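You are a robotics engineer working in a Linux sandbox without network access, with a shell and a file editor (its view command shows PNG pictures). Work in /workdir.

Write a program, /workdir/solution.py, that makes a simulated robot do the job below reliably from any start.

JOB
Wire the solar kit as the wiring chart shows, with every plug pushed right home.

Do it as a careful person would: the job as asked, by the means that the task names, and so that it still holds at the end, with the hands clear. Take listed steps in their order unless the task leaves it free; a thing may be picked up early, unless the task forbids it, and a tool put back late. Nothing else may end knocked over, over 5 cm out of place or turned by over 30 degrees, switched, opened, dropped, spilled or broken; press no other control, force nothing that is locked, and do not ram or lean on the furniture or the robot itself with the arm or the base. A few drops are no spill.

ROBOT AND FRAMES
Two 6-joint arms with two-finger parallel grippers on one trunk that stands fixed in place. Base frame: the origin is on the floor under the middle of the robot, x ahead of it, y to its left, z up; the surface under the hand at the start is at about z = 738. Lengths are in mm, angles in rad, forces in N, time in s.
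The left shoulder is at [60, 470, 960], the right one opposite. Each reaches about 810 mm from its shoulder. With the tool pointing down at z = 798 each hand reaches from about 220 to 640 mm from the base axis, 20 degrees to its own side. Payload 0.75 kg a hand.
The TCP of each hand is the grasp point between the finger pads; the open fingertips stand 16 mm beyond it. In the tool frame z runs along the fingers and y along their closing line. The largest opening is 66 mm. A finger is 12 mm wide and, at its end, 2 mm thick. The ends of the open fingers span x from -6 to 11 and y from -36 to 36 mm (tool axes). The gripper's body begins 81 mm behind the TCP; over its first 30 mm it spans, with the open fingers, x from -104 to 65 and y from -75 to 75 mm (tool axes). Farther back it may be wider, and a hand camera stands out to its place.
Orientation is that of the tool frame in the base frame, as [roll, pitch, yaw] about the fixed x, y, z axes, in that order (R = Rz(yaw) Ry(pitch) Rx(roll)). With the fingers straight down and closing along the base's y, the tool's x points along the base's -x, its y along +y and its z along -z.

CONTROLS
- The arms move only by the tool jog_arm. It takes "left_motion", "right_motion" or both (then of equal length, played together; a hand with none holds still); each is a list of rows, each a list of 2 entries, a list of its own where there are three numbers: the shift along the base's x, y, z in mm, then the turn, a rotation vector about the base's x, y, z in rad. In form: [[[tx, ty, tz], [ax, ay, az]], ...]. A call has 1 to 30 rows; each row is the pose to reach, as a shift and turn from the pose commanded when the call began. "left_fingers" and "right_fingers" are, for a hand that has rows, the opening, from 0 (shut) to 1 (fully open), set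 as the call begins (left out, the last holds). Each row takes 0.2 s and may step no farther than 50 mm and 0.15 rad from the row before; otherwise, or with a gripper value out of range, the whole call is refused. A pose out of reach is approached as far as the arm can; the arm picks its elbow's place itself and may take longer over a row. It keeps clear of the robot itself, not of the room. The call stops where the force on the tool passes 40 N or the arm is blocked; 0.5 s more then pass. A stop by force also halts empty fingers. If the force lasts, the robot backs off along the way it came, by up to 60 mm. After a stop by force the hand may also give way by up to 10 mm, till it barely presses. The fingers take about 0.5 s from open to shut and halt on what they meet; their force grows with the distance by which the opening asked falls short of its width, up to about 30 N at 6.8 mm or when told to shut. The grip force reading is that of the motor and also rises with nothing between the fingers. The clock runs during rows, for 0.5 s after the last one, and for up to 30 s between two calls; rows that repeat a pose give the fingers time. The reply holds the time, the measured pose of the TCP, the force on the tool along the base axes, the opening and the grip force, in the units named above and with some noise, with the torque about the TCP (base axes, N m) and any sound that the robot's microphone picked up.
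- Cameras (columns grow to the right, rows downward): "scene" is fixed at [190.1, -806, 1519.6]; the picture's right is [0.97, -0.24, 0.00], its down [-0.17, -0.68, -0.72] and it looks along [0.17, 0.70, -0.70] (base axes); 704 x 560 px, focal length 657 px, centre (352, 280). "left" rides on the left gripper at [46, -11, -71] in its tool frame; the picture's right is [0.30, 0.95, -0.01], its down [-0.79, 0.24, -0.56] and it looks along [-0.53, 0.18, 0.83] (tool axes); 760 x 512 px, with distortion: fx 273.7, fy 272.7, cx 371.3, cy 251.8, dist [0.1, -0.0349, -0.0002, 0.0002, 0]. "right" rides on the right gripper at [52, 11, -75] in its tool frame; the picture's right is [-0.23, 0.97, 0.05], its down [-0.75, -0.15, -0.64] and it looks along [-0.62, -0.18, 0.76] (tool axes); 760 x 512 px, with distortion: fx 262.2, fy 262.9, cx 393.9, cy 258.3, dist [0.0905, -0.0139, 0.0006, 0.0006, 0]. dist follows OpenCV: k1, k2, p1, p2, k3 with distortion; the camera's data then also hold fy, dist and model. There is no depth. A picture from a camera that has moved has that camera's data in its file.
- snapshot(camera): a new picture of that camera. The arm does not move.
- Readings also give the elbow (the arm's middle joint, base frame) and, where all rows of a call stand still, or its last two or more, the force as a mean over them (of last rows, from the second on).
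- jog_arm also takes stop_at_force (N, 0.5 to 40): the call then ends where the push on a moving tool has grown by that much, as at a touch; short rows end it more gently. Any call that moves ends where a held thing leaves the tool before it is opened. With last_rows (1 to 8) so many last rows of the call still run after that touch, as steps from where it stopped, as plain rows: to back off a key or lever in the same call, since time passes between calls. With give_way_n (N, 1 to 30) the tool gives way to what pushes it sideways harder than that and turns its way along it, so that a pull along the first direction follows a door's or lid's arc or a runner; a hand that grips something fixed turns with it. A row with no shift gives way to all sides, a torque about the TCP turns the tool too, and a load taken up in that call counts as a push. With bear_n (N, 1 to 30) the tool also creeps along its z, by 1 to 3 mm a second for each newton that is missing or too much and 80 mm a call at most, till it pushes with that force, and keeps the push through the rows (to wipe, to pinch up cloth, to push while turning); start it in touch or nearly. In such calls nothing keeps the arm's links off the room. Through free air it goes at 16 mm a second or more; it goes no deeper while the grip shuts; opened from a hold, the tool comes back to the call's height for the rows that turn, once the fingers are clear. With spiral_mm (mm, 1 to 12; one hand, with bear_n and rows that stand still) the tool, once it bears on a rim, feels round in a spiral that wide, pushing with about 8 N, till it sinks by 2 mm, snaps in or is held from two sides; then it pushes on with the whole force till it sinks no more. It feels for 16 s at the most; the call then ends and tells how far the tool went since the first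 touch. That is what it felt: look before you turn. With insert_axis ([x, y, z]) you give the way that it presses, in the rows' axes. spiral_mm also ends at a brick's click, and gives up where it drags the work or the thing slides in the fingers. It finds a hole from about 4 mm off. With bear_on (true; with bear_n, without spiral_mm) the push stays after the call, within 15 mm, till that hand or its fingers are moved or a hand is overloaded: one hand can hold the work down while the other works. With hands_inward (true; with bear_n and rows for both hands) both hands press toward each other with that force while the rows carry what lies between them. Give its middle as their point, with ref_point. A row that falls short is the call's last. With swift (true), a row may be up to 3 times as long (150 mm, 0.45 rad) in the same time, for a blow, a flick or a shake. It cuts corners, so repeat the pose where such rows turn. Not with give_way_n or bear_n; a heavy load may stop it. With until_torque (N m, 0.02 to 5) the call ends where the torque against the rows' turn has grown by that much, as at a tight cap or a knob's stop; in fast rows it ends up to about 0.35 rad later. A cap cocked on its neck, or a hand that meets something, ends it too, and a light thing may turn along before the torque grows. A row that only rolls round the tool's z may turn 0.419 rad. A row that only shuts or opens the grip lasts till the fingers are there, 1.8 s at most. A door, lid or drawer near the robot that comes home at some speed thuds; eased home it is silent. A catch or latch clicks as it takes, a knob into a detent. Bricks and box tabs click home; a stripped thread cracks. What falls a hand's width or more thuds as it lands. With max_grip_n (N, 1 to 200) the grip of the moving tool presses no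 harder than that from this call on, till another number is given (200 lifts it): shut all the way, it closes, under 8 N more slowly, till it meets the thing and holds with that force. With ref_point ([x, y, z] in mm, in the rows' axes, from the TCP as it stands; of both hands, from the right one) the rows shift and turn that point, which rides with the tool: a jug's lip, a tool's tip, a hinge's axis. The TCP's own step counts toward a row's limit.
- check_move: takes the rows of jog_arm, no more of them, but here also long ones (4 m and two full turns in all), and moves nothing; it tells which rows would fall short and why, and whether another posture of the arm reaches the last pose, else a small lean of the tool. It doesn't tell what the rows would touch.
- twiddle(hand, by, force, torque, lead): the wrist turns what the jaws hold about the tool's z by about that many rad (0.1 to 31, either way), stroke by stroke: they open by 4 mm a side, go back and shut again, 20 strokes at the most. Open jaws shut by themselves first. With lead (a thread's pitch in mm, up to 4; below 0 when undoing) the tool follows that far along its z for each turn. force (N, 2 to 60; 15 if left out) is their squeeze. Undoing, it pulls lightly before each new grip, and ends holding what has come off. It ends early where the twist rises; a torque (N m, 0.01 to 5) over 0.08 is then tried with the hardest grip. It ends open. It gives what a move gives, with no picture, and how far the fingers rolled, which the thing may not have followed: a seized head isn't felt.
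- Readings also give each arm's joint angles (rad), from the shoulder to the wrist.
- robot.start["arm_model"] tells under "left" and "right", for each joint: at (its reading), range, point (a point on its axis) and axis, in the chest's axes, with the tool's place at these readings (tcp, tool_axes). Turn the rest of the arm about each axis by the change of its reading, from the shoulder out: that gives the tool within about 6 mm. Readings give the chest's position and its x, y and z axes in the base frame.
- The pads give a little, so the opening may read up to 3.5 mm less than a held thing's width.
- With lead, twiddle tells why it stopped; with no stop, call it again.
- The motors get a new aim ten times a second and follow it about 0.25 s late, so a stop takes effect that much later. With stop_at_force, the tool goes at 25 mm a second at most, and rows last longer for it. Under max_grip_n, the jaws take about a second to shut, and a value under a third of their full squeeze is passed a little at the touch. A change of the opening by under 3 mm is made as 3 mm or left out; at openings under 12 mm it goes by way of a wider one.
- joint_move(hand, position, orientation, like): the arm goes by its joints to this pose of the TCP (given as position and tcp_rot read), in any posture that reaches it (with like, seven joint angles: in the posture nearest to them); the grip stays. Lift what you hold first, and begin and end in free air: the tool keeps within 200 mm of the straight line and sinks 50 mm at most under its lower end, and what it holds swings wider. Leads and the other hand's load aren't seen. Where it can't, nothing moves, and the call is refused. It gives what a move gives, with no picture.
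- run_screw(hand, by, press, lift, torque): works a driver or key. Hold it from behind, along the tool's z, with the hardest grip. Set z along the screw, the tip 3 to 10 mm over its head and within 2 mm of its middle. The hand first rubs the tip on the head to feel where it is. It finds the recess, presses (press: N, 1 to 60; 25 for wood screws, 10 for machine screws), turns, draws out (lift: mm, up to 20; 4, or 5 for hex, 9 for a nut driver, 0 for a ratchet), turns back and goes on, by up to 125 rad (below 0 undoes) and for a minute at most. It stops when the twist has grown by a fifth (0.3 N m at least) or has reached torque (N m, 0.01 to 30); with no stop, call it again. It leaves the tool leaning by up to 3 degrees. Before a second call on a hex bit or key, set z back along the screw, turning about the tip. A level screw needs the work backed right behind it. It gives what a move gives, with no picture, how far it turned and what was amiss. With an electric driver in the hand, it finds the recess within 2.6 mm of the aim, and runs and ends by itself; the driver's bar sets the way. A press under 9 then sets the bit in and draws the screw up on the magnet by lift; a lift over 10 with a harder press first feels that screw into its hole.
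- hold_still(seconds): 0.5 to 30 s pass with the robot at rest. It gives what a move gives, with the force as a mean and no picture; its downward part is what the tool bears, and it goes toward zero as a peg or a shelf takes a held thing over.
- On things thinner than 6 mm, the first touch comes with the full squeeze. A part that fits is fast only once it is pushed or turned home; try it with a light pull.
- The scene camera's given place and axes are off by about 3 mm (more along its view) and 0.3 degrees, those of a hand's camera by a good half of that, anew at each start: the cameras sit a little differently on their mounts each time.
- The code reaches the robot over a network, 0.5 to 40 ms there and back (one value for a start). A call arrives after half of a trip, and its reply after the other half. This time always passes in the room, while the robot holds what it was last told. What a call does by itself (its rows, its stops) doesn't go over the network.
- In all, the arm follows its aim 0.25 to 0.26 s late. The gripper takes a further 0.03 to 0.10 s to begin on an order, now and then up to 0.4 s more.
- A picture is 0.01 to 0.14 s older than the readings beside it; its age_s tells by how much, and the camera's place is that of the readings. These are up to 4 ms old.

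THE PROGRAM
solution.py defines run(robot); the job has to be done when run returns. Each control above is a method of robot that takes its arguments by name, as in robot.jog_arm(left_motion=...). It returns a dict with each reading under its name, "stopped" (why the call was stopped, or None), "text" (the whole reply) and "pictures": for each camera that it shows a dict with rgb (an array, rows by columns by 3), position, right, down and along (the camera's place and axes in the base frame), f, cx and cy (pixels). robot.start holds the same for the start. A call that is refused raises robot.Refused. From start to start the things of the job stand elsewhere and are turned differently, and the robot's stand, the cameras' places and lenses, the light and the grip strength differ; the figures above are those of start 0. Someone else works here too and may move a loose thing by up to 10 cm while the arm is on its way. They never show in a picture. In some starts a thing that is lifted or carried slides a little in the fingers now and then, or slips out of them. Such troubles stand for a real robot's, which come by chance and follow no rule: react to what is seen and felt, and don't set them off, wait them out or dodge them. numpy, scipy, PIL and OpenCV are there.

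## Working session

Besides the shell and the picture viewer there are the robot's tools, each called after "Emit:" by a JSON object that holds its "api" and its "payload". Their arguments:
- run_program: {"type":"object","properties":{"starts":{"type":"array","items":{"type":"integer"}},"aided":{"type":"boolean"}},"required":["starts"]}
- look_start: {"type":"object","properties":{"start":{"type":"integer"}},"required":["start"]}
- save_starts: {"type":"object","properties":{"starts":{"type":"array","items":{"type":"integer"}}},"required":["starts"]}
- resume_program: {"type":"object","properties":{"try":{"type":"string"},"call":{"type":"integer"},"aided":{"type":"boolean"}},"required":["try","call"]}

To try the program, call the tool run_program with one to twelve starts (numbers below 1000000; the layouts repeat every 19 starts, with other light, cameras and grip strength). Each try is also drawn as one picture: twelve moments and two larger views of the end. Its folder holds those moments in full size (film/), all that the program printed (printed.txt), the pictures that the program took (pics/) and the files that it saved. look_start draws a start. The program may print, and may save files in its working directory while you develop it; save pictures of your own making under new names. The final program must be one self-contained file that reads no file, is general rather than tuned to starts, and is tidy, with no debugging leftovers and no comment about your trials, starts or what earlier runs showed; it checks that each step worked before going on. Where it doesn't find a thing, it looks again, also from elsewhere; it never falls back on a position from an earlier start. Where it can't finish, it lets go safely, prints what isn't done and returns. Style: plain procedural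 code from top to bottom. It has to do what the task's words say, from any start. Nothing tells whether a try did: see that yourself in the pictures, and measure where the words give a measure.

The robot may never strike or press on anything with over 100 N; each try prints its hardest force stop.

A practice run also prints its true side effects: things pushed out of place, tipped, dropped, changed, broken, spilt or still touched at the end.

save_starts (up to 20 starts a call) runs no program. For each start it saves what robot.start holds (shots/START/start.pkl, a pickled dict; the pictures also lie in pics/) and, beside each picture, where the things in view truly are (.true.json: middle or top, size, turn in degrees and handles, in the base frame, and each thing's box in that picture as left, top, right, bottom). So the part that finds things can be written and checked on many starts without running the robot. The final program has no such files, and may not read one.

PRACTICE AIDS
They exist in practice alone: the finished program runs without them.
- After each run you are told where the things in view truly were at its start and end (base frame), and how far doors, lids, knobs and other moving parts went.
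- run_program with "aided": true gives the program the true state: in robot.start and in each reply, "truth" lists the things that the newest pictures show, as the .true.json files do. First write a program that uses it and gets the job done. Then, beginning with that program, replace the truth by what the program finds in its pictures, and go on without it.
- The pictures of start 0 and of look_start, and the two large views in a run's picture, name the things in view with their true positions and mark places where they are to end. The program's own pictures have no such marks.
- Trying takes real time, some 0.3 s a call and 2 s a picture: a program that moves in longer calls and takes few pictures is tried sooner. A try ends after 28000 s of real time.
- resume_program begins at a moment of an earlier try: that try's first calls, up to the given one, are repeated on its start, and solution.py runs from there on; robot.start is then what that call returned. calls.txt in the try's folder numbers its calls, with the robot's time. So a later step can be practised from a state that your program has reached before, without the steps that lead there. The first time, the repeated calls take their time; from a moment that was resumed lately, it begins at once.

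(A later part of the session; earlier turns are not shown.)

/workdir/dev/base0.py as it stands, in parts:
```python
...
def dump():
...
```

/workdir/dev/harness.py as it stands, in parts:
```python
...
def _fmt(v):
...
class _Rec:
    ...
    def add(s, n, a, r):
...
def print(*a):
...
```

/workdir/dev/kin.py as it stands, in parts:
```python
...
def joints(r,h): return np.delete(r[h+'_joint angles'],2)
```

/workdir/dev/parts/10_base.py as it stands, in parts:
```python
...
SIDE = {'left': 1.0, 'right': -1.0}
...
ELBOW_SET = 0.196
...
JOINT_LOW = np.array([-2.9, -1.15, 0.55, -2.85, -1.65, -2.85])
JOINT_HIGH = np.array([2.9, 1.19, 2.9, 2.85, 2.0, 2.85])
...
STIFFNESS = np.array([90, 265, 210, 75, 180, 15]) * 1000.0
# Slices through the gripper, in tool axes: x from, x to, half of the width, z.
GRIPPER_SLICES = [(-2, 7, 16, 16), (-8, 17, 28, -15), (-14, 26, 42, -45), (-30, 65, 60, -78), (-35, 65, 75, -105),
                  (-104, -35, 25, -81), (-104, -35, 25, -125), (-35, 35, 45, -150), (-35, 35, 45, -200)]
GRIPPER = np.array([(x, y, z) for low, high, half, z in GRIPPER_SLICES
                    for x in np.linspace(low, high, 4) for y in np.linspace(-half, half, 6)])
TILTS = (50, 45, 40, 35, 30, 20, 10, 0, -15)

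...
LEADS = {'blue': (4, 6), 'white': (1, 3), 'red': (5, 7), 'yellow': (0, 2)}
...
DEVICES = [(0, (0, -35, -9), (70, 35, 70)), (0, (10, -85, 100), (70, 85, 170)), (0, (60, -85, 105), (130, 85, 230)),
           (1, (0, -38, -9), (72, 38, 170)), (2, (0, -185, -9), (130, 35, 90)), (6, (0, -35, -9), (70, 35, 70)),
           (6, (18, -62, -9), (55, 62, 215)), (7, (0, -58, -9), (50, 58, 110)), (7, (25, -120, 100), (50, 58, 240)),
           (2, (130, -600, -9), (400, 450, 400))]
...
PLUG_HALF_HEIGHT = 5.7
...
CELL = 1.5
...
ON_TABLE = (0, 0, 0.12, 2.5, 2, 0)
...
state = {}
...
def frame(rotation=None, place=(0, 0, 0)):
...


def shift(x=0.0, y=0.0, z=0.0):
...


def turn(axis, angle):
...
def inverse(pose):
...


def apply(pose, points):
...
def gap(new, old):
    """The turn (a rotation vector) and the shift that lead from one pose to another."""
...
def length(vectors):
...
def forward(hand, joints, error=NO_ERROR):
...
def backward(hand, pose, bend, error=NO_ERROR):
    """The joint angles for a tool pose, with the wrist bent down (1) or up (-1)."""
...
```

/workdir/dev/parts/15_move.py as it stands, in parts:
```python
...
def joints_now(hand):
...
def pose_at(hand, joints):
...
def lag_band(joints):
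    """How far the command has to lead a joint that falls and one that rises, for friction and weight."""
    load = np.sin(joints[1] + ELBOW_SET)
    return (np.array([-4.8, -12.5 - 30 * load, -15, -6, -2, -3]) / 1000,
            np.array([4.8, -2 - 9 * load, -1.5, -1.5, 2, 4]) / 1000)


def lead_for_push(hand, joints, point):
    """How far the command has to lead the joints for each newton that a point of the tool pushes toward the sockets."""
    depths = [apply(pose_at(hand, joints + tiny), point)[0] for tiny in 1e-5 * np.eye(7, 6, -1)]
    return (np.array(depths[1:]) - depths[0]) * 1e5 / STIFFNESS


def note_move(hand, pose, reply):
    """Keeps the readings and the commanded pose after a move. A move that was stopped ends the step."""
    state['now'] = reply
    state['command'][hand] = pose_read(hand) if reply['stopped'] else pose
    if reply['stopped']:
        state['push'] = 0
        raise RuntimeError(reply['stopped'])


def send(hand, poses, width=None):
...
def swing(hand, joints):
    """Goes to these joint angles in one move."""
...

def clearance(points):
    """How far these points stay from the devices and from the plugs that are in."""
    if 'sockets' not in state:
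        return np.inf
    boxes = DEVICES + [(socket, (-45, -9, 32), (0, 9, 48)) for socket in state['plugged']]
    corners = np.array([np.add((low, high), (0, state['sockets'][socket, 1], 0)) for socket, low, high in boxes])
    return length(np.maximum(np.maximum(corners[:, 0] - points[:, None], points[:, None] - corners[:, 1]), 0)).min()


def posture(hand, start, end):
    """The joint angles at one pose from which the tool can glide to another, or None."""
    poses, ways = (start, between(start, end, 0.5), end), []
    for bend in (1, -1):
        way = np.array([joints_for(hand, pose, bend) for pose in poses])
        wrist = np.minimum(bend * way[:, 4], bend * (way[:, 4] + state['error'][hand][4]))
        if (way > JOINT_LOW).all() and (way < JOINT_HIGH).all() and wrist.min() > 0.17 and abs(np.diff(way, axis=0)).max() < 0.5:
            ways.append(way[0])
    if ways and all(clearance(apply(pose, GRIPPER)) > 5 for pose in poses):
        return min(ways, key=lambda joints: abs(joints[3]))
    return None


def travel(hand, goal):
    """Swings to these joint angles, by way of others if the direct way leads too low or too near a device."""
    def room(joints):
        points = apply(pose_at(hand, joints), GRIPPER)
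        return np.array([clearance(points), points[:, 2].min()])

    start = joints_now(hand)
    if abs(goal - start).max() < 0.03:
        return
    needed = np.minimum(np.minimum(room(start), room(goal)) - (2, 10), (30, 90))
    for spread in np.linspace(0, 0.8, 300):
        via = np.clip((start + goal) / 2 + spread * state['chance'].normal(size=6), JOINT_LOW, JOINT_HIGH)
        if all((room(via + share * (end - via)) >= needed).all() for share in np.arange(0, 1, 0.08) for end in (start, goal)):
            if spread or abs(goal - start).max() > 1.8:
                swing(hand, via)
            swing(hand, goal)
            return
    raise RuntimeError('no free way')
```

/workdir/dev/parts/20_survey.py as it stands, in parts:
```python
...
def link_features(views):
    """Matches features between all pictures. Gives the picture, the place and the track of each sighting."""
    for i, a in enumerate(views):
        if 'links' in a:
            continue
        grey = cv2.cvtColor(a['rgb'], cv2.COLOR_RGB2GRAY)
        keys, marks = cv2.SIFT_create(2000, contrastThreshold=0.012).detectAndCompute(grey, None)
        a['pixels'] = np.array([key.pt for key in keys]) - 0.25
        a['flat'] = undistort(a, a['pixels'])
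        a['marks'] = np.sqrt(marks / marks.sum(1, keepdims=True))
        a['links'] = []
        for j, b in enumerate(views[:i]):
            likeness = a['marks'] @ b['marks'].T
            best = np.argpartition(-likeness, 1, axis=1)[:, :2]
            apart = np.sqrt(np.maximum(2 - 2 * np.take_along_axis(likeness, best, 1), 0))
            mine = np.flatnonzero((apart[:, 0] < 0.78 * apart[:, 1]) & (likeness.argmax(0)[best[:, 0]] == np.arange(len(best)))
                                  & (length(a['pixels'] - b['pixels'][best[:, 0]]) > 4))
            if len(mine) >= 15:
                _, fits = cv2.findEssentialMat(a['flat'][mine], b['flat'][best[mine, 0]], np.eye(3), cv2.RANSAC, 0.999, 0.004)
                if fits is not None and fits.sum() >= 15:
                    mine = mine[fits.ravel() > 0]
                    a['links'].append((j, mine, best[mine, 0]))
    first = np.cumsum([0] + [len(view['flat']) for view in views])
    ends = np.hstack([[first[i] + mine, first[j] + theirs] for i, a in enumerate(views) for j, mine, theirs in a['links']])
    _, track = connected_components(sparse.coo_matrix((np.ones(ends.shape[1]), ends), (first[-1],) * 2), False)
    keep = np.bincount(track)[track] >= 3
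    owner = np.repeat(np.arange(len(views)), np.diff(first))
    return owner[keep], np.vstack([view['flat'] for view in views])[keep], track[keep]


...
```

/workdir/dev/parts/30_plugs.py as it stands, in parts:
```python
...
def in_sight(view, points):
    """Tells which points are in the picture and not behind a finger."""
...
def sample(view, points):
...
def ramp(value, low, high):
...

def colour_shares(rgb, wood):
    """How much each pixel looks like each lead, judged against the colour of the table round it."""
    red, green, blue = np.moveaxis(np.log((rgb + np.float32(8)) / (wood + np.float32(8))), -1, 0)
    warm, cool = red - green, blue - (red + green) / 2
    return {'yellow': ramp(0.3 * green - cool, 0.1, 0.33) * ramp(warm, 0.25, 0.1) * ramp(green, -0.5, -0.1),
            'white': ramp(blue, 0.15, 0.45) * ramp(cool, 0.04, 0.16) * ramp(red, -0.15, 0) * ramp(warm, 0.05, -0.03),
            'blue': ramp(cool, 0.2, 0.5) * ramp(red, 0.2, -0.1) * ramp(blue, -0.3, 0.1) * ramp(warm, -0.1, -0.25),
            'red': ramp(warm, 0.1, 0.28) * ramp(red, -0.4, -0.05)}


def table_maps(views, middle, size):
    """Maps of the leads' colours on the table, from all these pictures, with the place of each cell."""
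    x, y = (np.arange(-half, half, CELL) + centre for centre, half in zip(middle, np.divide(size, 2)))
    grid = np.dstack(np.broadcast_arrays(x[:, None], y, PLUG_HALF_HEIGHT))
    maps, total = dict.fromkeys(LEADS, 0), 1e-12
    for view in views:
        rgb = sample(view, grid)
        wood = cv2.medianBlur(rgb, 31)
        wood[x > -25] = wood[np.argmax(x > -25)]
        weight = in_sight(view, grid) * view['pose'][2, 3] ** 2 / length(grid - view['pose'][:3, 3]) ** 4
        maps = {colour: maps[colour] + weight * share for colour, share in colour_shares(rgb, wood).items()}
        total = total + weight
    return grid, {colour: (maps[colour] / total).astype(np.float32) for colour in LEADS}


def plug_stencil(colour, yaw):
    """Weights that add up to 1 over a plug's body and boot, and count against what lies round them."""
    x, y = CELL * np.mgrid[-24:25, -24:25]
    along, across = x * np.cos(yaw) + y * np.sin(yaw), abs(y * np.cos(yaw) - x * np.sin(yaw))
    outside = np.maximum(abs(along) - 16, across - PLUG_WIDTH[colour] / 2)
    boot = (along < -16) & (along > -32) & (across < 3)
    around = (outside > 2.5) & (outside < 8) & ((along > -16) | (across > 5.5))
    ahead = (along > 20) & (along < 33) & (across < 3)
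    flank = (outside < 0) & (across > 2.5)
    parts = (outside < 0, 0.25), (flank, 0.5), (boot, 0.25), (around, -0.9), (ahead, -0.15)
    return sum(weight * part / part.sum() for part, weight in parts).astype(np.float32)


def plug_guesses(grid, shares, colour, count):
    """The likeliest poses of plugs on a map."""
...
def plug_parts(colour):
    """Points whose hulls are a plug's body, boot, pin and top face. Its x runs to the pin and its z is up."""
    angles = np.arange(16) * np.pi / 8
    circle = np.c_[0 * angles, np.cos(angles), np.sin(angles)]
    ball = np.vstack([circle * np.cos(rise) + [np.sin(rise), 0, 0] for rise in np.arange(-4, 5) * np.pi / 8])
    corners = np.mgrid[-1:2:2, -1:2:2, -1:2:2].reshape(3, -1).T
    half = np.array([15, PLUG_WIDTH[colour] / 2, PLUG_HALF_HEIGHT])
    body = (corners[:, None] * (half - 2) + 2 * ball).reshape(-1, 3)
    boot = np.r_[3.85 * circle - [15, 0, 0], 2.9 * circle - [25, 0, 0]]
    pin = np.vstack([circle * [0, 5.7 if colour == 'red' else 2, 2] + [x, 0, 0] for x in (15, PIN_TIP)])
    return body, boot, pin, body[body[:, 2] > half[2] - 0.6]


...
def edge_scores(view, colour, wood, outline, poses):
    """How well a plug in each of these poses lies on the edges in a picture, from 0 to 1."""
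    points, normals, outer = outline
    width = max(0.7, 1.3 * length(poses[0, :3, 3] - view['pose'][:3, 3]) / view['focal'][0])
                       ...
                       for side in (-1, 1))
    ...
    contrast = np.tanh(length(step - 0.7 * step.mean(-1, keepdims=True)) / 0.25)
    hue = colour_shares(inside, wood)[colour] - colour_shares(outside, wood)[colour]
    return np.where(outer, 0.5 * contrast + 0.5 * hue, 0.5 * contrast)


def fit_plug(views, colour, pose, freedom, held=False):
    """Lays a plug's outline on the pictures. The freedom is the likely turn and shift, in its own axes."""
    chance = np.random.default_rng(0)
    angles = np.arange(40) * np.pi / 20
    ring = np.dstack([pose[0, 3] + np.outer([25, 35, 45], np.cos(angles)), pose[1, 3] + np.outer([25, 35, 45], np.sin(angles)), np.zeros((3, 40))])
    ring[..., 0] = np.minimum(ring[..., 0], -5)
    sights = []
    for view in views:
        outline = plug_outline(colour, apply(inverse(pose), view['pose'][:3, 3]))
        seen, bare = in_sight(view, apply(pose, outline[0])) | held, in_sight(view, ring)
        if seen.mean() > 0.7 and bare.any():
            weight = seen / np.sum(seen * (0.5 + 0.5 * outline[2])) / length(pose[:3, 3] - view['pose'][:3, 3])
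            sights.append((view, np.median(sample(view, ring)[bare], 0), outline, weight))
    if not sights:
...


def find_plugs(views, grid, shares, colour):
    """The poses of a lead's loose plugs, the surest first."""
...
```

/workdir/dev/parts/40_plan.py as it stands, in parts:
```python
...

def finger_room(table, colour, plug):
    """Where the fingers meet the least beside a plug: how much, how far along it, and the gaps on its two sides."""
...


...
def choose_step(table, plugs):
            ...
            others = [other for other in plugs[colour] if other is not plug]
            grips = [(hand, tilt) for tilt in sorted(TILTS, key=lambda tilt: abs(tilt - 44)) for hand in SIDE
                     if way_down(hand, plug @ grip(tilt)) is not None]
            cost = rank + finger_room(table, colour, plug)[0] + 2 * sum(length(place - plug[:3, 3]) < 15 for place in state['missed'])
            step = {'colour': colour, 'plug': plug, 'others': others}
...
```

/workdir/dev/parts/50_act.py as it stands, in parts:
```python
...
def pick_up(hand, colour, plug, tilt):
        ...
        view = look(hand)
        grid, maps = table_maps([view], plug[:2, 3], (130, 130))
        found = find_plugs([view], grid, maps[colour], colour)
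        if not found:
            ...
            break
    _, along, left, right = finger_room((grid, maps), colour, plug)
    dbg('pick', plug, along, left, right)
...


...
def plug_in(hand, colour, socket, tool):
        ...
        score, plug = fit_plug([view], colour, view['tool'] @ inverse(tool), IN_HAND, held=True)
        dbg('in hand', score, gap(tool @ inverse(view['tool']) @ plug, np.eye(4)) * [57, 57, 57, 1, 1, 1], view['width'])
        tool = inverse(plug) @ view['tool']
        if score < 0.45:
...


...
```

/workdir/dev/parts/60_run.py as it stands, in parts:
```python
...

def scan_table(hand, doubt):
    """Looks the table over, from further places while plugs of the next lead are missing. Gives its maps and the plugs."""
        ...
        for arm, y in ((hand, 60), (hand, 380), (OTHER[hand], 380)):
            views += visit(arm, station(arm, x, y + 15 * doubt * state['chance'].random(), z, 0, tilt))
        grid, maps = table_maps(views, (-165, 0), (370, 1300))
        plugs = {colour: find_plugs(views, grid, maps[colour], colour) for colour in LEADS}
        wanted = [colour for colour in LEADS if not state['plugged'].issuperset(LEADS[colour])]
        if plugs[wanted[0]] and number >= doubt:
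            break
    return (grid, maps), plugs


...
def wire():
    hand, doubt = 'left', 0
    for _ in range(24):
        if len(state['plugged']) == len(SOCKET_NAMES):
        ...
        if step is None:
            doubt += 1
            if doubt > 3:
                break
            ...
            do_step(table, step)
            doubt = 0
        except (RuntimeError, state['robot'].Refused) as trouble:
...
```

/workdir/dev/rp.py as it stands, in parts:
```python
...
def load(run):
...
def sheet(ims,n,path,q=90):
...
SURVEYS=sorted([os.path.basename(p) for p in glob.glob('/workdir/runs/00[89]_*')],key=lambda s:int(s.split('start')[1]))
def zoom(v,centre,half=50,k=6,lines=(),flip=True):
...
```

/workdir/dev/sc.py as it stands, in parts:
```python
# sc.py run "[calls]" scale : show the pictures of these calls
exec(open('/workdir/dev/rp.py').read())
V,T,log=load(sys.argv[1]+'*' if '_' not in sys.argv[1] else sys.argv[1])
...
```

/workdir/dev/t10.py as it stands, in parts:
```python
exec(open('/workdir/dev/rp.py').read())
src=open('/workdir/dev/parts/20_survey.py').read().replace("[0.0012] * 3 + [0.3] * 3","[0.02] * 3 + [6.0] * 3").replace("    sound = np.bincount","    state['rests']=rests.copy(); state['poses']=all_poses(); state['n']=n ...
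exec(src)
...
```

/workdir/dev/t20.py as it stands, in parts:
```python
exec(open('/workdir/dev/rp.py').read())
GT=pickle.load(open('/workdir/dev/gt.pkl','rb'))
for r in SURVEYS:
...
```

View /workdir/v/a.jpg

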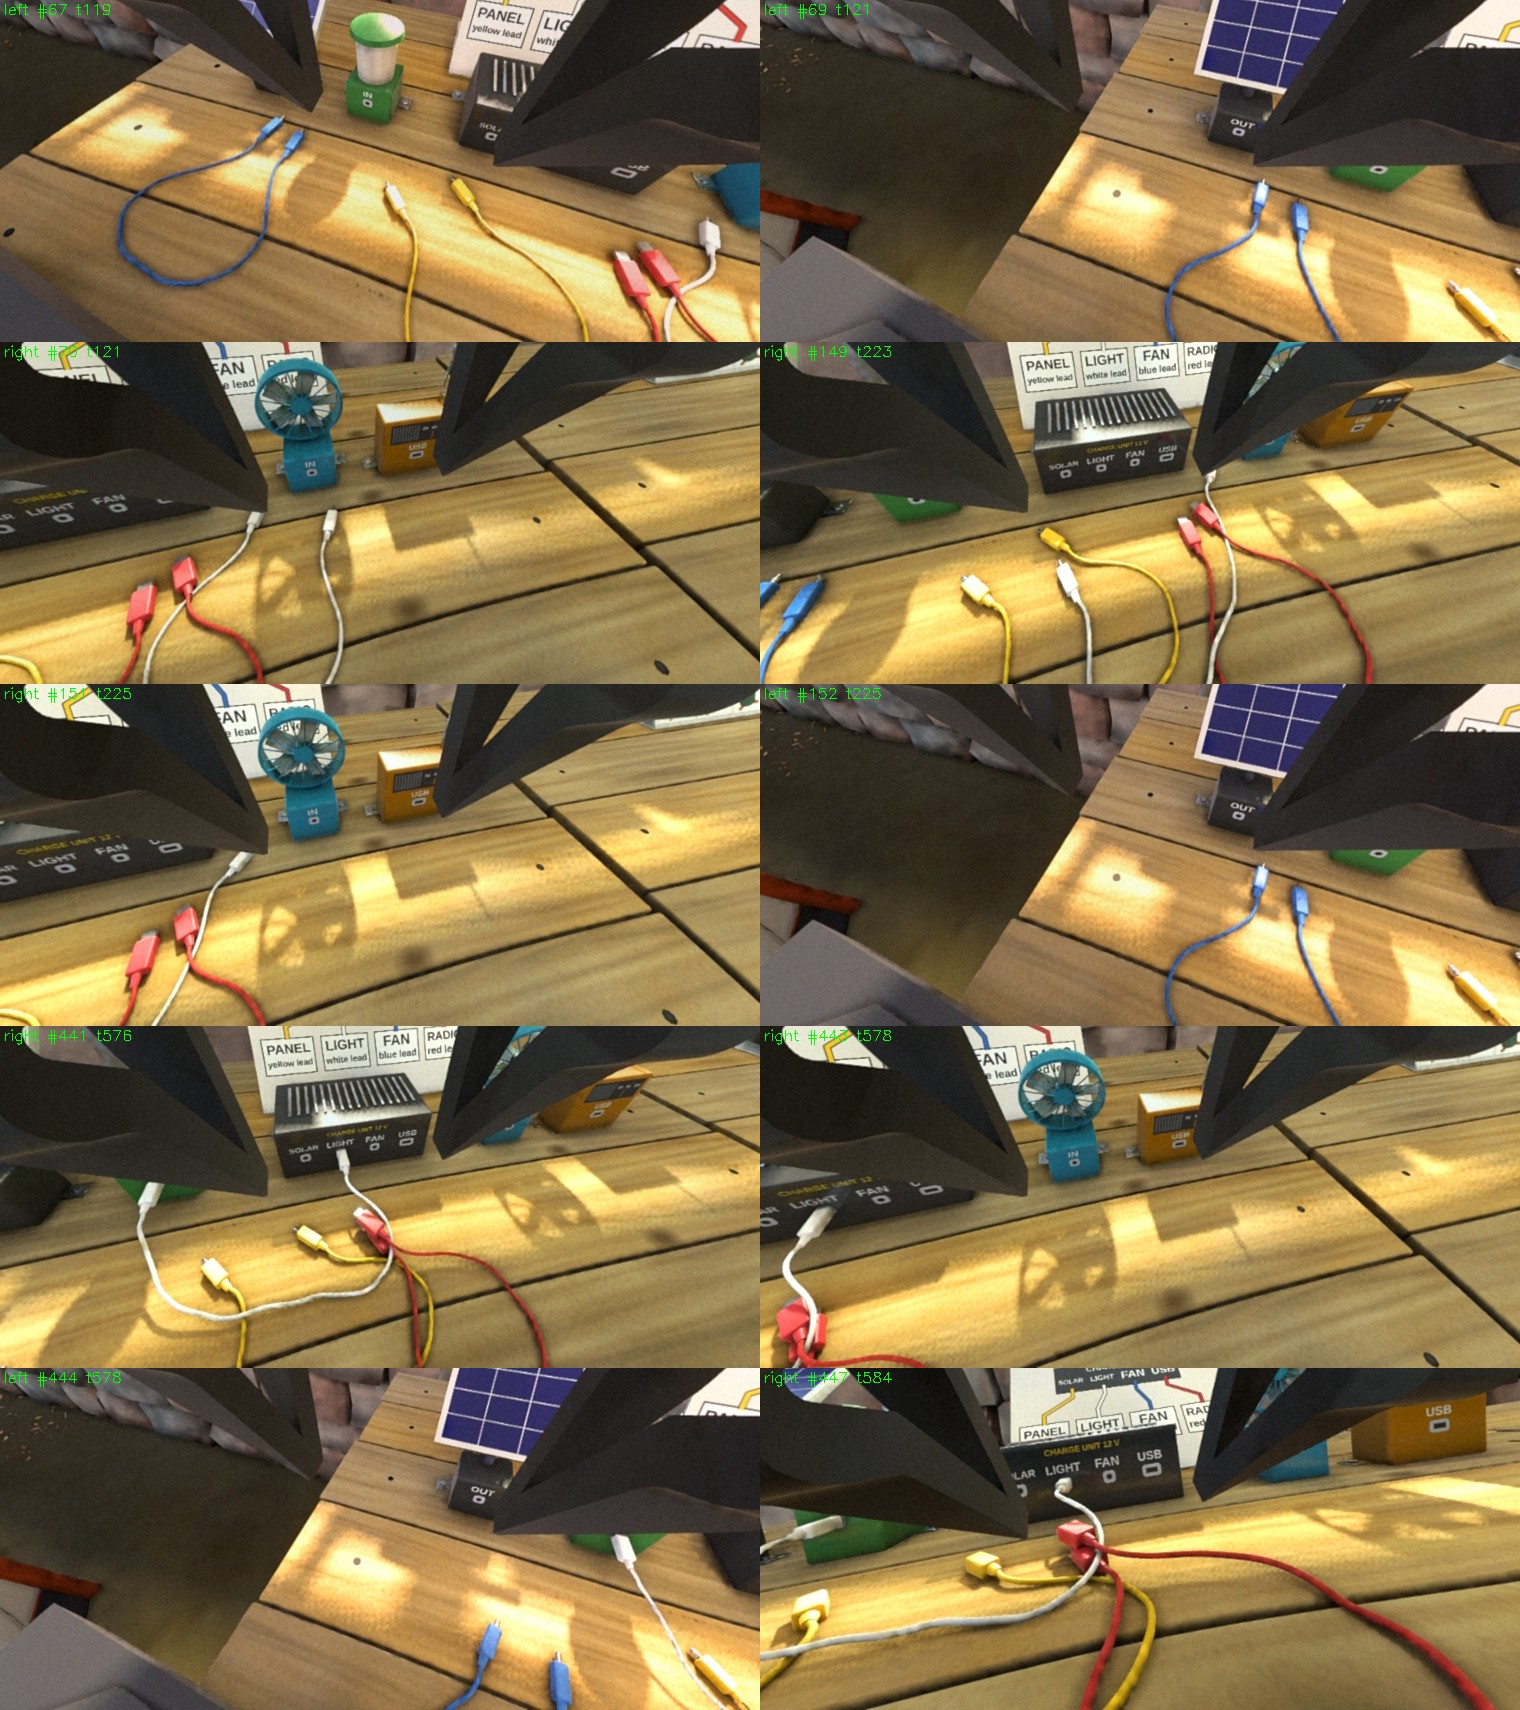

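```bash
cd /workdir && cat > dev/t23.py <<'E'
exec(open('/workdir/dev/rp.py').read())
GT=pickle.load(open('/workdir/dev/gt.pkl','rb')); G={}
rows=[]
for r in SURVEYS:
    V,T,log=load(r); G[r]=[]
    tr=[]
    for t in T:
        if t['name'].endswith('plug'):
            P=state['work']@shift(*t['centre'])@turn('z',np.radians(t['yaw']+90)); c=t['name'].split()[0]
            P=shift(P[0,3],P[1,3],5.7)@turn('z',np.arctan2(P[1,0],P[0,0]))
            if not any(c==d and length(gap(P,Q)[3:])<8 for d,Q in tr): tr.append((c,P))
    pairs=[(P,Q) for c,P in tr for d,Q in GT[r] if c==d and length(gap(P,Q)[3:])<12 and abs(gap(P,Q)[2])<.3]
    M=cv2.estimateAffinePartial2D(np.array([P[:2,3] for P,Q in pairs]),np.array([Q[:2,3] for P,Q in pairs]))[0]
    for c,P in tr:
        P[:2,3]=M@[P[0,3],P[1,3],1]; G[r].append((c,P))
    print(r,len(tr),end='; ')
    for c,P in G[r]:
        if c in('yellow','white'):
            vs=sorted([v for v in V if in_sight(v,apply(P,[[-35,0,0],[25,0,0]])).all()],key=lambda v:length(v['pose'][:3,3]-P[:3,3]))
            hi=[v for v in vs if v['pose'][2,3]>280]
            for v in (hi[:1] or vs[:1])+vs[:1]:
                d=length(v['pose'][:3,3]-P[:3,3]); h=int(11000/d)
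                im=cv2.resize(zoom(v,P[:3,3],h,3),(120,120),interpolation=cv2.INTER_AREA)
                col=np.median(sample(v,apply(P,np.mgrid[-10:11:2,-2:3:2,5:6].reshape(3,-1).T)[None]),(0,1)).astype(int)
                cv2.putText(im,f"{r[9:]} {c[0]} {v['hand'][0]}",(2,10),0,.35,(0,255,0),1); cv2.putText(im,' '.join(map(str,col)),(2,116),0,.38,(0,0,255),1)
                rows.append(im)
pickle.dump(G,open('/workdir/dev/gt2.pkl','wb'))
sheet(rows,16,'/workdir/v/a.jpg')
E
rm -f v/a.jpg; python3 dev/t23.py
```

```text
008_start0 8; 009_start1 8; 008_start2 8; 009_start3 8; 009_start4 8; 009_start5 8; 009_start6 8; 008_start7 8; 009_start8 8; 009_start9 8; 008_start10 8; 009_start11 8; 009_start12 8; 008_start13 8; 009_start14 8; 009_start16 8; 009_start17 8; 008_start18 8; 
```

View /workdir/v/a.jpg

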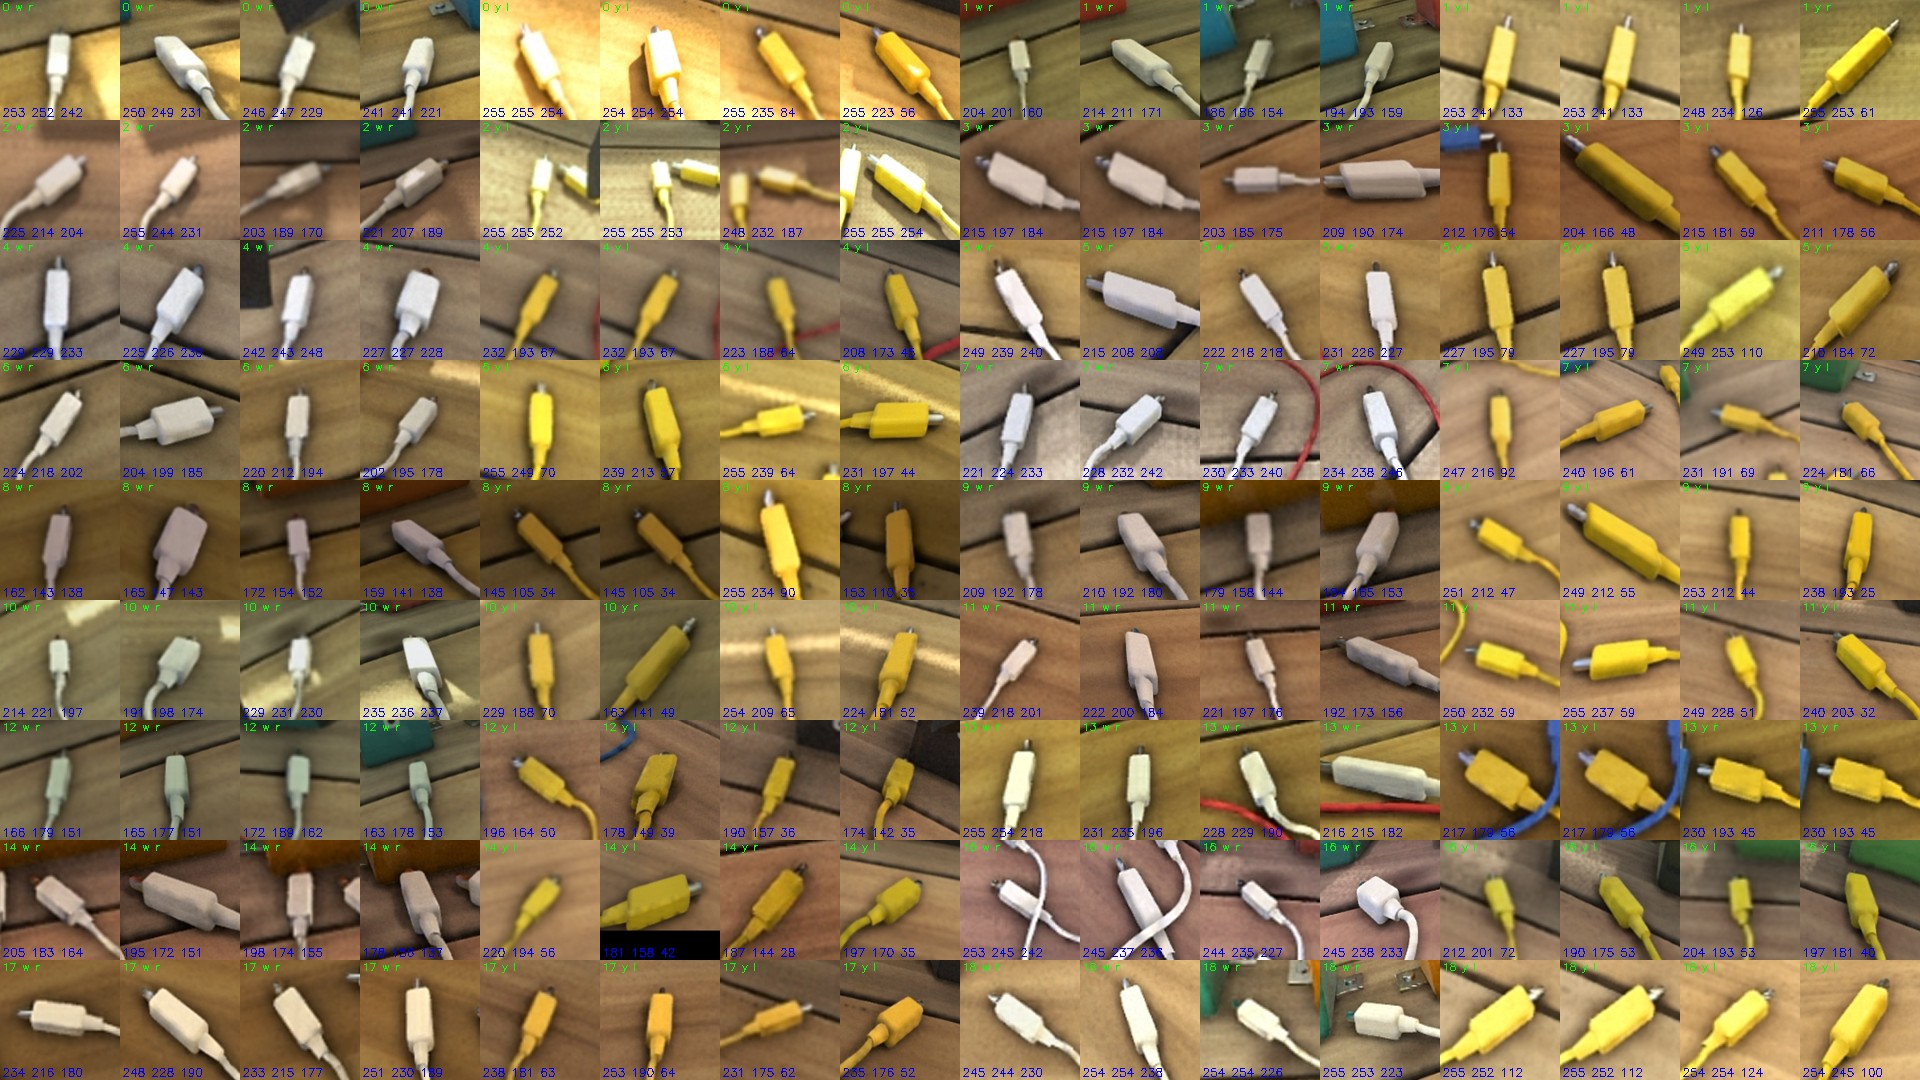

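```bash
cd /workdir && python3 - <<'E'
p='/workdir/dev/parts/30_plugs.py'; s=open(p).read()
a=s.index("def colour_shares"); b=s.index("def plug_stencil")
s=s[:a]+'''def colour_shares(rgb, wood):
    """How much each pixel looks like each lead, judged against the table round it, or like glare on any of them."""
    red, green, blue = np.moveaxis(np.log((rgb + np.float32(8)) / (wood + np.float32(8))), -1, 0)
    warm, cool = red - green, blue - (red + green) / 2
    blown = ramp(rgb[..., :2].mean(-1, np.float32), 232, 248)
    return {'yellow': ramp(0.3 * green - cool, 0.1, 0.33) * ramp(warm, 0.25, 0.1) * ramp(green, -0.5, -0.1),
            'white': ramp(blue, 0.15, 0.45) * ramp(cool, 0.04, 0.16) * ramp(red, -0.15, 0) * ramp(warm, 0.05, -0.03) * (1 - blown),
            'blue': ramp(cool, 0.2, 0.5) * ramp(red, 0.2, -0.1) * ramp(blue, -0.3, 0.1) * ramp(warm, -0.1, -0.25),
            'red': ramp(warm, 0.1, 0.28) * ramp(red, -0.4, -0.05),
            'glare': ramp(blue, 0.1, 0.35) * ramp(cool, 0.02, 0.12) * ramp(rgb[..., 2].astype(np.float32), 130, 180) * blown}


def table_maps(views, middle, size):
    """Maps of the leads' colours on the table, from all these pictures, with the place of each cell."""
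    x, y = (np.arange(-half, half, CELL) + centre for centre, half in zip(middle, np.divide(size, 2)))
    grid = np.dstack(np.broadcast_arrays(x[:, None], y, PLUG_HALF_HEIGHT))
    maps, total = {}, 1e-12
    for view in views:
        rgb = sample(view, grid)
        wood = cv2.medianBlur(rgb, 31)
        wood[x > -25] = wood[np.argmax(x > -25)]
        weight = in_sight(view, grid) * view['pose'][2, 3] ** 2 / length(grid - view['pose'][:3, 3]) ** 4
        maps = {colour: maps.get(colour, 0) + weight * share for colour, share in colour_shares(rgb, wood).items()}
        total = total + weight
    return grid, {colour: (shares / total).astype(np.float32) for colour, shares in maps.items()}


'''+s[b:]
s=s.replace("""    hue = colour_shares(inside, wood)[colour] - colour_shares(outside, wood)[colour]
    return np.where(outer, 0.5 * contrast + 0.5 * hue, 0.5 * contrast)
""","""    shares = colour_shares(np.array([inside, outside]), wood)
    hue = np.minimum(shares[colour] + shares['glare'], 1)
    return 0.5 * contrast + 0.5 * outer * (hue[0] - hue[1])


def wood_colour(view, pose):
    \"\"\"The colour of the table round a plug.\"\"\"
    angles, radii = np.meshgrid(np.arange(40) * np.pi / 20, (25, 35, 45))
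    ring = np.dstack([np.minimum(pose[0, 3] + radii * np.cos(angles), -5), pose[1, 3] + radii * np.sin(angles), 0 * angles])
    bare = in_sight(view, ring)
    return np.median(sample(view, ring)[bare] if bare.any() else view['rgb'][0], 0)


def plug_colours(views, pose):
    \"\"\"How much of a plug shows each colour. Glare speaks a little for white.\"\"\"
    points = apply(pose, np.r_[np.mgrid[-12:13:4, -4:5:4, -4:5:4].reshape(3, -1).T, np.mgrid[-26:-15, -1:2, 0:1].reshape(3, -1).T])
    view = min(views, key=lambda view: length(view['pose'][:3, 3] - pose[:3, 3]) / (0.1 + in_sight(view, points).all()))
    shares = {colour: share.mean() for colour, share in colour_shares(sample(view, points[None]), wood_colour(view, pose)).items()}
    shares['white'] += 0.15 * shares['glare']
    return shares
""")
a=s.index("    angles = np.arange(40) * np.pi / 20\n    ring"); b=s.index("    sights = []")
s=s[:a]+s[b:]
s=s.replace("""        seen, bare = in_sight(view, apply(pose, outline[0])) | held, in_sight(view, ring)
        if seen.mean() > 0.7 and bare.any():""","""        seen = in_sight(view, apply(pose, outline[0])) | held
        if seen.mean() > 0.7:""")
s=s.replace("np.median(sample(view, ring)[bare], 0), outline","wood_colour(view, pose), outline")
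a=s.index("def find_plugs")
s=s[:a]+'''def find_plugs(views, table, colour):
    """The poses of a lead's loose plugs, the surest first."""
    grid, maps = table
    loose = sum(socket not in state['plugged'] for socket in LEADS[colour])
    fits, plugs = [], []
    for guess in plug_guesses(grid, maps[colour] + (1 if colour == 'white' else 0.7) * maps['glare'], colour, loose + 3) if loose else []:
        if clearance(apply(guess, [(0, 0, 0), (15, 0, 0)])) > 0:
            ahead, back = (fit_plug(views, colour, guess @ turn('z', flip), ON_TABLE) for flip in (0, np.pi))
            score, pose = back if back[0] > ahead[0] + 0.03 else ahead
            shares = plug_colours(views, pose)
            dbg('guess', colour, guess, ahead[0], back[0], shares, pose)
            if score > 0.6 and max(LEADS, key=shares.get) == colour:
                fits.append((score, pose))
    for _, pose in sorted(fits, key=lambda fit: -fit[0]):
        if all(length(gap(pose, other)[3:]) > 10 for other in plugs):
            plugs.append(pose)
    return plugs[:loose]


'''
open(p,'w').write(s)
p='/workdir/dev/parts/20_survey.py'; s=open(p).read()
s=s.replace("cv2.RANSAC, 0.999, 0.004)","cv2.RANSAC, 0.99, 0.004, 40)")
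s=s.replace("""            best = np.argpartition(-likeness, 1, axis=1)[:, :2]
            apart = np.sqrt(np.maximum(2 - 2 * np.take_along_axis(likeness, best, 1), 0))
            mine = np.flatnonzero((apart[:, 0] < 0.78 * apart[:, 1]) & (likeness.argmax(0)[best[:, 0]] == np.arange(len(best)))
                                  & (length(a['pixels'] - b['pixels'][best[:, 0]]) > 4))
""","""            best, closest = likeness.argmax(1), likeness.max(1)
            mutual = closest >= likeness.max(0)[best]
            likeness[np.arange(len(best)), best] = 0
            mine = np.flatnonzero(mutual & (1 - closest < 0.6 * (1 - likeness.max(1))) & (length(a['pixels'] - b['pixels'][best]) > 4))
""").replace("best[mine, 0]","best[mine]")
open(p,'w').write(s)
E
cat > dev/t24.py <<'E'
exec(open('/workdir/dev/rp.py').read())
cv2.setNumThreads(1)
G=pickle.load(open('/workdir/dev/gt2.pkl','rb')); out=[]
def dbg(tag,c,guess,a,b,shares,pose): cur.append((c,guess,a,b,shares,pose))
for r in SURVEYS[int(sys.argv[1])::2]:
    V,T,log=load(r); state['plugged']=set()
    for i,v in enumerate(V):
        if i%3==2: continue
        cur=[]; high=v['pose'][2,3]>200
        table=table_maps([v],(-165,v['pose'][1,3]),(370,600 if high else 300))
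        vis=[(c,P) for c,P in G[r] if in_sight(v,apply(P,[[-35,0,0],[25,0,0],[0,8,0],[0,-8,0]])).all() and abs(P[1,3]-v['pose'][1,3])<(230 if high else 100)]
        for c in LEADS: find_plugs([v],table,c)
        out.append((r,i,high,vis,G[r],cur))
pickle.dump(out,open(f'/workdir/dev/e{sys.argv[1]}.pkl','wb'))
E
cat > dev/t25.py <<'E'
exec(open('/workdir/dev/rp.py').read())
out=sum((pickle.load(open(f'/workdir/dev/e{k}.pkl','rb')) for k in (0,1)),[])
n=0; TP=[];FP=[]
for r,i,high,vis,allp,cur in out:
    for c,P in vis:
        n+=1
        m=[g for g in cur if g[0]==c and length(gap(g[5],P)[3:])<9]
        if not m: print('NOGUESS',r[9:],i,c,end='; '); continue
        g=max(m,key=lambda g:max(g[2:4])); sh=g[4]; TP.append((max(g[2:4]),min(1,sh[c]+sh['glare'])))
        if max(g[2:4])<.6 or max(LEADS,key=sh.get)!=c or abs(gap(g[5],P)[2])>.35: print('\nBAD',r[9:],i,c,'%.2f %.2f %.0f°'%(g[2],g[3],57*gap(g[5],P)[2]),_fmt({k[0]:x for k,x in sh.items() if x>.03}),end=' ')
    for g in cur:
        c,sh=g[0],g[4]
        if not any(c==d and length(gap(g[5],P)[3:])<9 for d,P in allp) and max(LEADS,key=sh.get)==c and max(g[2:4])>.55:
            FP.append((max(g[2:4]),min(1,sh[c]+sh['glare']),r[9:],i,c,min((round(length(gap(g[5],P)[3:])),d) for d,P in allp)))
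TP=np.array(TP); print('\n',n,len(TP),np.percentile(TP,[0,1,3,10,50],axis=0).T,np.percentile(TP@[.7,.3],[0,1,3,10,50]))
print(len(FP),[sum(f[0]*.7+f[1]*.3>t for f in FP) for t in (.55,.6,.65,.7)])
for f in sorted(FP,key=lambda f:-f[0]*.7-f[1]*.3)[:25]: print(_fmt(f),end=' ')
E
export OPENBLAS_NUM_THREADS=1; (python3 dev/t24.py 0 & python3 dev/t24.py 1; wait); python3 dev/t25.py
```

```text
BAD 0 3 yellow 0.76 0.71 -3° {y:0.06 w:0.09 g:0.58} 
BAD 0 4 yellow 0.83 0.77 0° {w:0.15 g:0.98} NOGUESS 16 27 white; 
 460 459 [[0.66 0.7  0.72 0.77 0.87]
 [0.47 0.65 0.78 0.93 1.  ]] [0.64 0.73 0.76 0.82 0.9 ]
498 [np.int64(407), np.int64(271), np.int64(189), np.int64(96)]
[0.84 1 0 4 white [2 yellow]] [0.84 1 0 12 blue [0 yellow]] [0.81 0.89 1 10 white [11 white]] [0.78 0.93 0 22 blue [10 blue]] [0.77 0.93 4 0 blue [12 blue]] [0.78 0.91 8 10 yellow [10 yellow]] [0.79 0.88 2 22 blue [13 blue]] [0.76 0.92 6 3 yellow [12 yellow]] [0.73 0.96 4 3 blue [11 blue]] [0.71 1 3 0 red [566 blue]] [0.71 0.95 8 1 white [10 white]] [0.71 0.96 4 4 blue [11 blue]] [0.69 1 11 13 yellow [70 red]] [0.73 0.91 3 22 blue [11 blue]] [0.73 0.91 12 0 blue [12 blue]] [0.70 0.96 8 3 blue [9 blue]] [0.70 0.95 11 10 white [10 white]] [0.68 1 0 10 white [10 white]] [0.70 0.95 13 0 red [661 yellow]] [0.67 1 3 0 red [574 blue]] [0.69 0.95 3 3 blue [10 blue]] [0.68 0.98 12 4 yellow [11 yellow]] [0.67 0.99 0 22 red [511 blue]] [0.71 0.89 2 7 blue [12 blue]] [0.69 0.94 9 22 blue [10 blue]] 
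```

```bash
cd /workdir && cat > dev/t26.py <<'E'
exec(open('/workdir/dev/rp.py').read())
D=[]
for run in sys.argv[1:]:
  for d in glob.glob(f'/workdir/runs/{run}*'):
    log=pickle.load(open(d+'/log.pkl','rb')); cmd={}
    for i,(n,a,r) in enumerate(log):
        if isinstance(r,str): continue
        if n=='joint_move':
            h=a['hand']; cmd[h]=frame(Rotation.from_euler('xyz',a['orientation']).as_matrix(),a['position']); prev=None
        elif n=='jog_arm':
            h='left' if 'left_motion' in a else 'right'
            P=[frame(Rotation.from_rotvec(w).as_matrix()@cmd[h][:3,:3],cmd[h][:3,3]+t) for t,w in a[h+'_motion']]
            cmd[h]=P[-1]
            q=np.delete(r[h+'_joint angles'],2); q0=np.delete(now[h+'_joint angles'],2)
            c=min((backward(h,cmd[h],b) for b in (1,-1)),key=lambda x:length(x-q))
            if length(r[h+'_force'])<6 and 'reach' not in r['text'] and abs(q[4])>.2 and len(P)<12 and not r['stopped']:
                g=[[(apply(forward(h,q+e),[0,0,z])[2]-apply(forward(h,q),[0,0,z])[2])*1e3 for e in 1e-5*np.eye(6)] for z in (-200,-100)]
                D.append((h=='left',q,q-q0,(c-q)*1000,np.array(g)))
        if 'left_position' in r: now=r
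print(len(D))
for j in range(6):
    M=[d for d in D if abs(d[2][j])>.012]
    y=np.array([d[3][j] for d in M]); s=np.array([np.sign(d[2][j]) for d in M])
    cur=np.array([1000*lag_band(d[1])[int(d[2][j]>0)][j] for d in M])
    g0=np.array([d[4][0][j] for d in M]); g1=np.array([d[4][1][j]-d[4][0][j] for d in M]); L=np.array([np.sin(d[1][1]+ELBOW_SET) for d in M])*(j==1)
    A=np.c_[s*0+1,s,g0,g1,L,s*g0,s*L]; w=np.ones(len(y))
    for _ in range(10): x=np.linalg.lstsq(A*w[:,None],y*w,rcond=1e-4)[0]; w=1/np.sqrt(1+((A@x-y)/2)**2)
    print(j,len(M),'now rms %.1f'%np.sqrt(np.mean((y-cur)**2)),'fit',x,'rms %.1f mad %.1f'%(np.std(A@x-y),np.median(abs(A@x-y))))
E
python3 dev/t26.py 017
```

```text
151
0 45 now rms 3.4 fit [0.61 5.31 0.   0.   0.   0.   0.  ] rms 3.1 mad 2.3
1 65 now rms 6.2 fit [-6.12  2.57  3.18  1.18  1.08 -1.09  6.6 ] rms 5.0 mad 1.8
2 66 now rms 4.1 fit [-2.53  7.09  3.37 -0.64  0.   -0.02  0.  ] rms 2.8 mad 1.2
3 72 now rms 9.3 fit [   2.65    5.28   -0.04   12.83    0.   -495.11    0.  ] rms 8.2 mad 5.1
4 56 now rms 5.6 fit [ 1.31  2.31 -0.02  7.47  0.   54.57  0.  ] rms 3.6 mad 2.4
5 75 now rms 8.5 fit [-1.    5.39  0.    0.    0.    0.    0.  ] rms 8.2 mad 4.8
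```

```bash
cd /workdir && python3 - <<'E'
def edit(name,*pairs):
    p='/workdir/dev/parts/'+name; s=open(p).read()
    for a,b in pairs:
        if isinstance(a,tuple):
            i=s.index(a[0]); j=s.index(a[1],i) if a[1] else len(s); s=s[:i]+b+s[j:]
        else:
            assert a in s,a; s=s.replace(a,b)
    open(p,'w').write(s)
import inspect
open('/workdir/dev/ed.py','w').write('''def edit(name,*pairs):
    import glob
    p=glob.glob('/workdir/dev/parts/'+name+'*')[0]; s=open(p).read()
    for a,b in pairs:
        if isinstance(a,tuple):
            i=s.index(a[0]); j=s.index(a[1],i) if a[1] else len(s); s=s[:i]+b+s[j:]
        else:
            assert a in s,a; s=s.replace(a,b)
    open(p,'w').write(s)
''')
edit('10_base.py',("(-30, 65, 60, -78), (-35, 65, 75, -105),","(-30, 40, 60, -78), (-35, 40, 75, -105),\n                  (40, 72, 30, -78), (40, 78, 30, -105),"),
 ("TILTS = (50, 45, 40, 35, 30, 20, 10, 0, -15)","TILTS = (45, 40, 50, 35, 30, 20, 10, 0, -15, -30)\nDECK_CORNER = (178.0, 845.0)"))
edit('15_move.py',(("    load = np.sin(","def note_move"),'''    load, dip = np.sin(joints[1] + ELBOW_SET), joints[1] + joints[2] - np.pi / 2
    rolling = np.cos(dip) * np.sin(joints[4]) * np.sin(joints[3])
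    bending = np.sin(dip) * np.sin(joints[4]) - np.cos(dip) * np.cos(joints[4]) * np.cos(joints[3])
    weight = np.array([0, -7.2 - 19.5 * load, -2 - 8.5 * np.cos(dip), 2 + 11 * rolling, 1 + 7.5 * bending, 0])
    friction = np.array([4.8, 5.2 + 10.5 * load, 6.8, 2.5, 2, 3.5])
    return (weight - friction) / 1000, (weight + friction) / 1000


def slopes(hand, joints, point):
    """How a point of the tool moves with each joint."""
    places = np.array([apply(pose_at(hand, joints + tiny), point) for tiny in 1e-5 * np.eye(7, 6, -1)])
    return (places[1:] - places[0]).T * 1e5


'''),
("lead_for_push(hand, joints, point)","slopes(hand, joints, point)[0] / STIFFNESS"),
(("def clearance","def posture"),'''def clearance(points):
    """How far these points stay from the robot's deck, the devices and the plugs that are in."""
    deck = length(np.maximum(apply(inverse(state['work']), points)[:, ::2] - DECK_CORNER, 0)).min()
    if 'sockets' not in state:
        return deck
    boxes = DEVICES + [(socket, (-45, -9, 32), (0, 9, 48)) for socket in state['plugged']]
    corners = np.array([np.add((low, high), (0, state['sockets'][socket, 1], 0)) for socket, low, high in boxes])
    return min(deck, length(np.maximum(np.maximum(corners[:, 0] - points[:, None], points[:, None] - corners[:, 1]), 0)).min())


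'''),
(("def travel",None),'''def follow(hand, way):
    """Runs through a list of joint angles as fast as the rows allow."""
    poses = [forward(hand, joints) for joints in way]
    steps = np.array([gap(new, old) for old, new in zip(poses, poses[1:])])
    effort = np.cumsum(np.r_[0, np.maximum(length(steps[:, 3:]) / 42, length(steps[:, :3]) / 0.13)])
    rows = np.arange(1, int(effort[-1]) + 4)
    pace = np.minimum(np.minimum(rows, rows[::-1]), 3)
    way = np.array([np.interp(np.cumsum(pace) * effort[-1] / pace.sum(), effort, joint) for joint in way.T]).T
    for first in range(0, len(way), 30):
        send(hand, [forward(hand, joints + np.mean(lag_band(joints), 0)) for joints in way[first:first + 30]])


def travel(hand, goal):
    """Goes to these joint angles by a way that keeps clear of things. A plug is carried in an arc over the other leads."""
    def room(joints):
        points = apply(pose_at(hand, joints), GRIPPER)
        return np.array([clearance(points), points[:, 2].min()])

    start = joints_now(hand)
    if abs(goal - start).max() < 0.03:
        return
    needed = np.minimum(np.minimum(room(start), room(goal)) - (2, 10), (30, 90))
    lift = state['holding'] * min(170, 0.6 * length(gap(pose_at(hand, goal), pose_at(hand, start))[3:]))
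    arc = np.linalg.pinv(slopes(hand, (start + goal) / 2, (0, 0, 0))) @ (0, 0, lift)
    angles = np.linspace(0, np.pi, 40)[:, None]
    for spread in np.linspace(0, 0.8, 300):
        way = start + (goal - start) * (1 - np.cos(angles)) / 2 + (arc + spread * state['chance'].normal(size=6)) * np.sin(angles)
        way = np.clip(way, JOINT_LOW - 0.03, JOINT_HIGH + 0.03)
        if all((room(joints) >= needed).all() for joints in np.roll(way, 20, 0)):
            if not spread and not lift:
                try:
                    return swing(hand, goal)
                except state['robot'].Refused:
                    pass
            return follow(hand, way)
    raise RuntimeError('no free way')


'''))
edit('30_plugs.py',("0.15 * shares['glare']","0.08 * shares['glare']"),
("if score > 0.6 and max(LEADS, key=shares.get) == colour:","if score > 0.65 - 0.03 * state['doubt'] and max(LEADS, key=shares.get) == colour:"),
("if all(length(gap(pose, other)[3:]) > 10 for other in plugs):","if not any((abs(apply(inverse(other), pose[:3, 3])[:2]) < (28, 9)).all() for other in plugs):"))
edit('40_plan.py',("for tilt in sorted(TILTS, key=lambda tilt: abs(tilt - 44)) for hand in SIDE\n                     if","for tilt in TILTS for hand in SIDE if"),
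("cost = rank + finger_room(table, colour, plug)[0] + 2 *","cost = 2 * rank + 0.5 * finger_room(table, colour, plug)[0] + 1.5 *"))
edit('50_act.py',("grid, maps = table_maps([view], plug[:2, 3], (130, 130))\n        found = find_plugs([view], grid, maps[colour], colour)","table = table_maps([view], plug[:2, 3], (130, 130))\n        found = find_plugs([view], table, colour)"),
("finger_room((grid, maps),","finger_room(table,"),
("view['width'])\n        tool","view['width'], plug_colours([view], plug))\n        tool"))
edit('60_run.py',("def scan_table(hand, doubt)","def scan_table(hand)"),("15 * doubt","15 * state['doubt']"),
("grid, maps = table_maps(views, (-165, 0), (370, 1300))\n        plugs = {colour: find_plugs(views, grid, maps[colour], colour)","table = table_maps(views, (-155, 0), (350, 1140))\n        plugs = {colour: find_plugs(views, table, colour)"),
("number >= doubt","number >= state['doubt']"),("return (grid, maps), plugs","return table, plugs"),
("hand, doubt = 'left', 0","hand, state['doubt'] = 'left', 0"),("scan_table(hand, doubt)","scan_table(hand)"),("            doubt += 1\n            if doubt > 3","            state['doubt'] += 1\n            if state['doubt'] > 3"),("            doubt = 0","            state['doubt'] = 0"),("range(24)","range(16)"))
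E
dev/mk.sh
```

```text
(no output)
```

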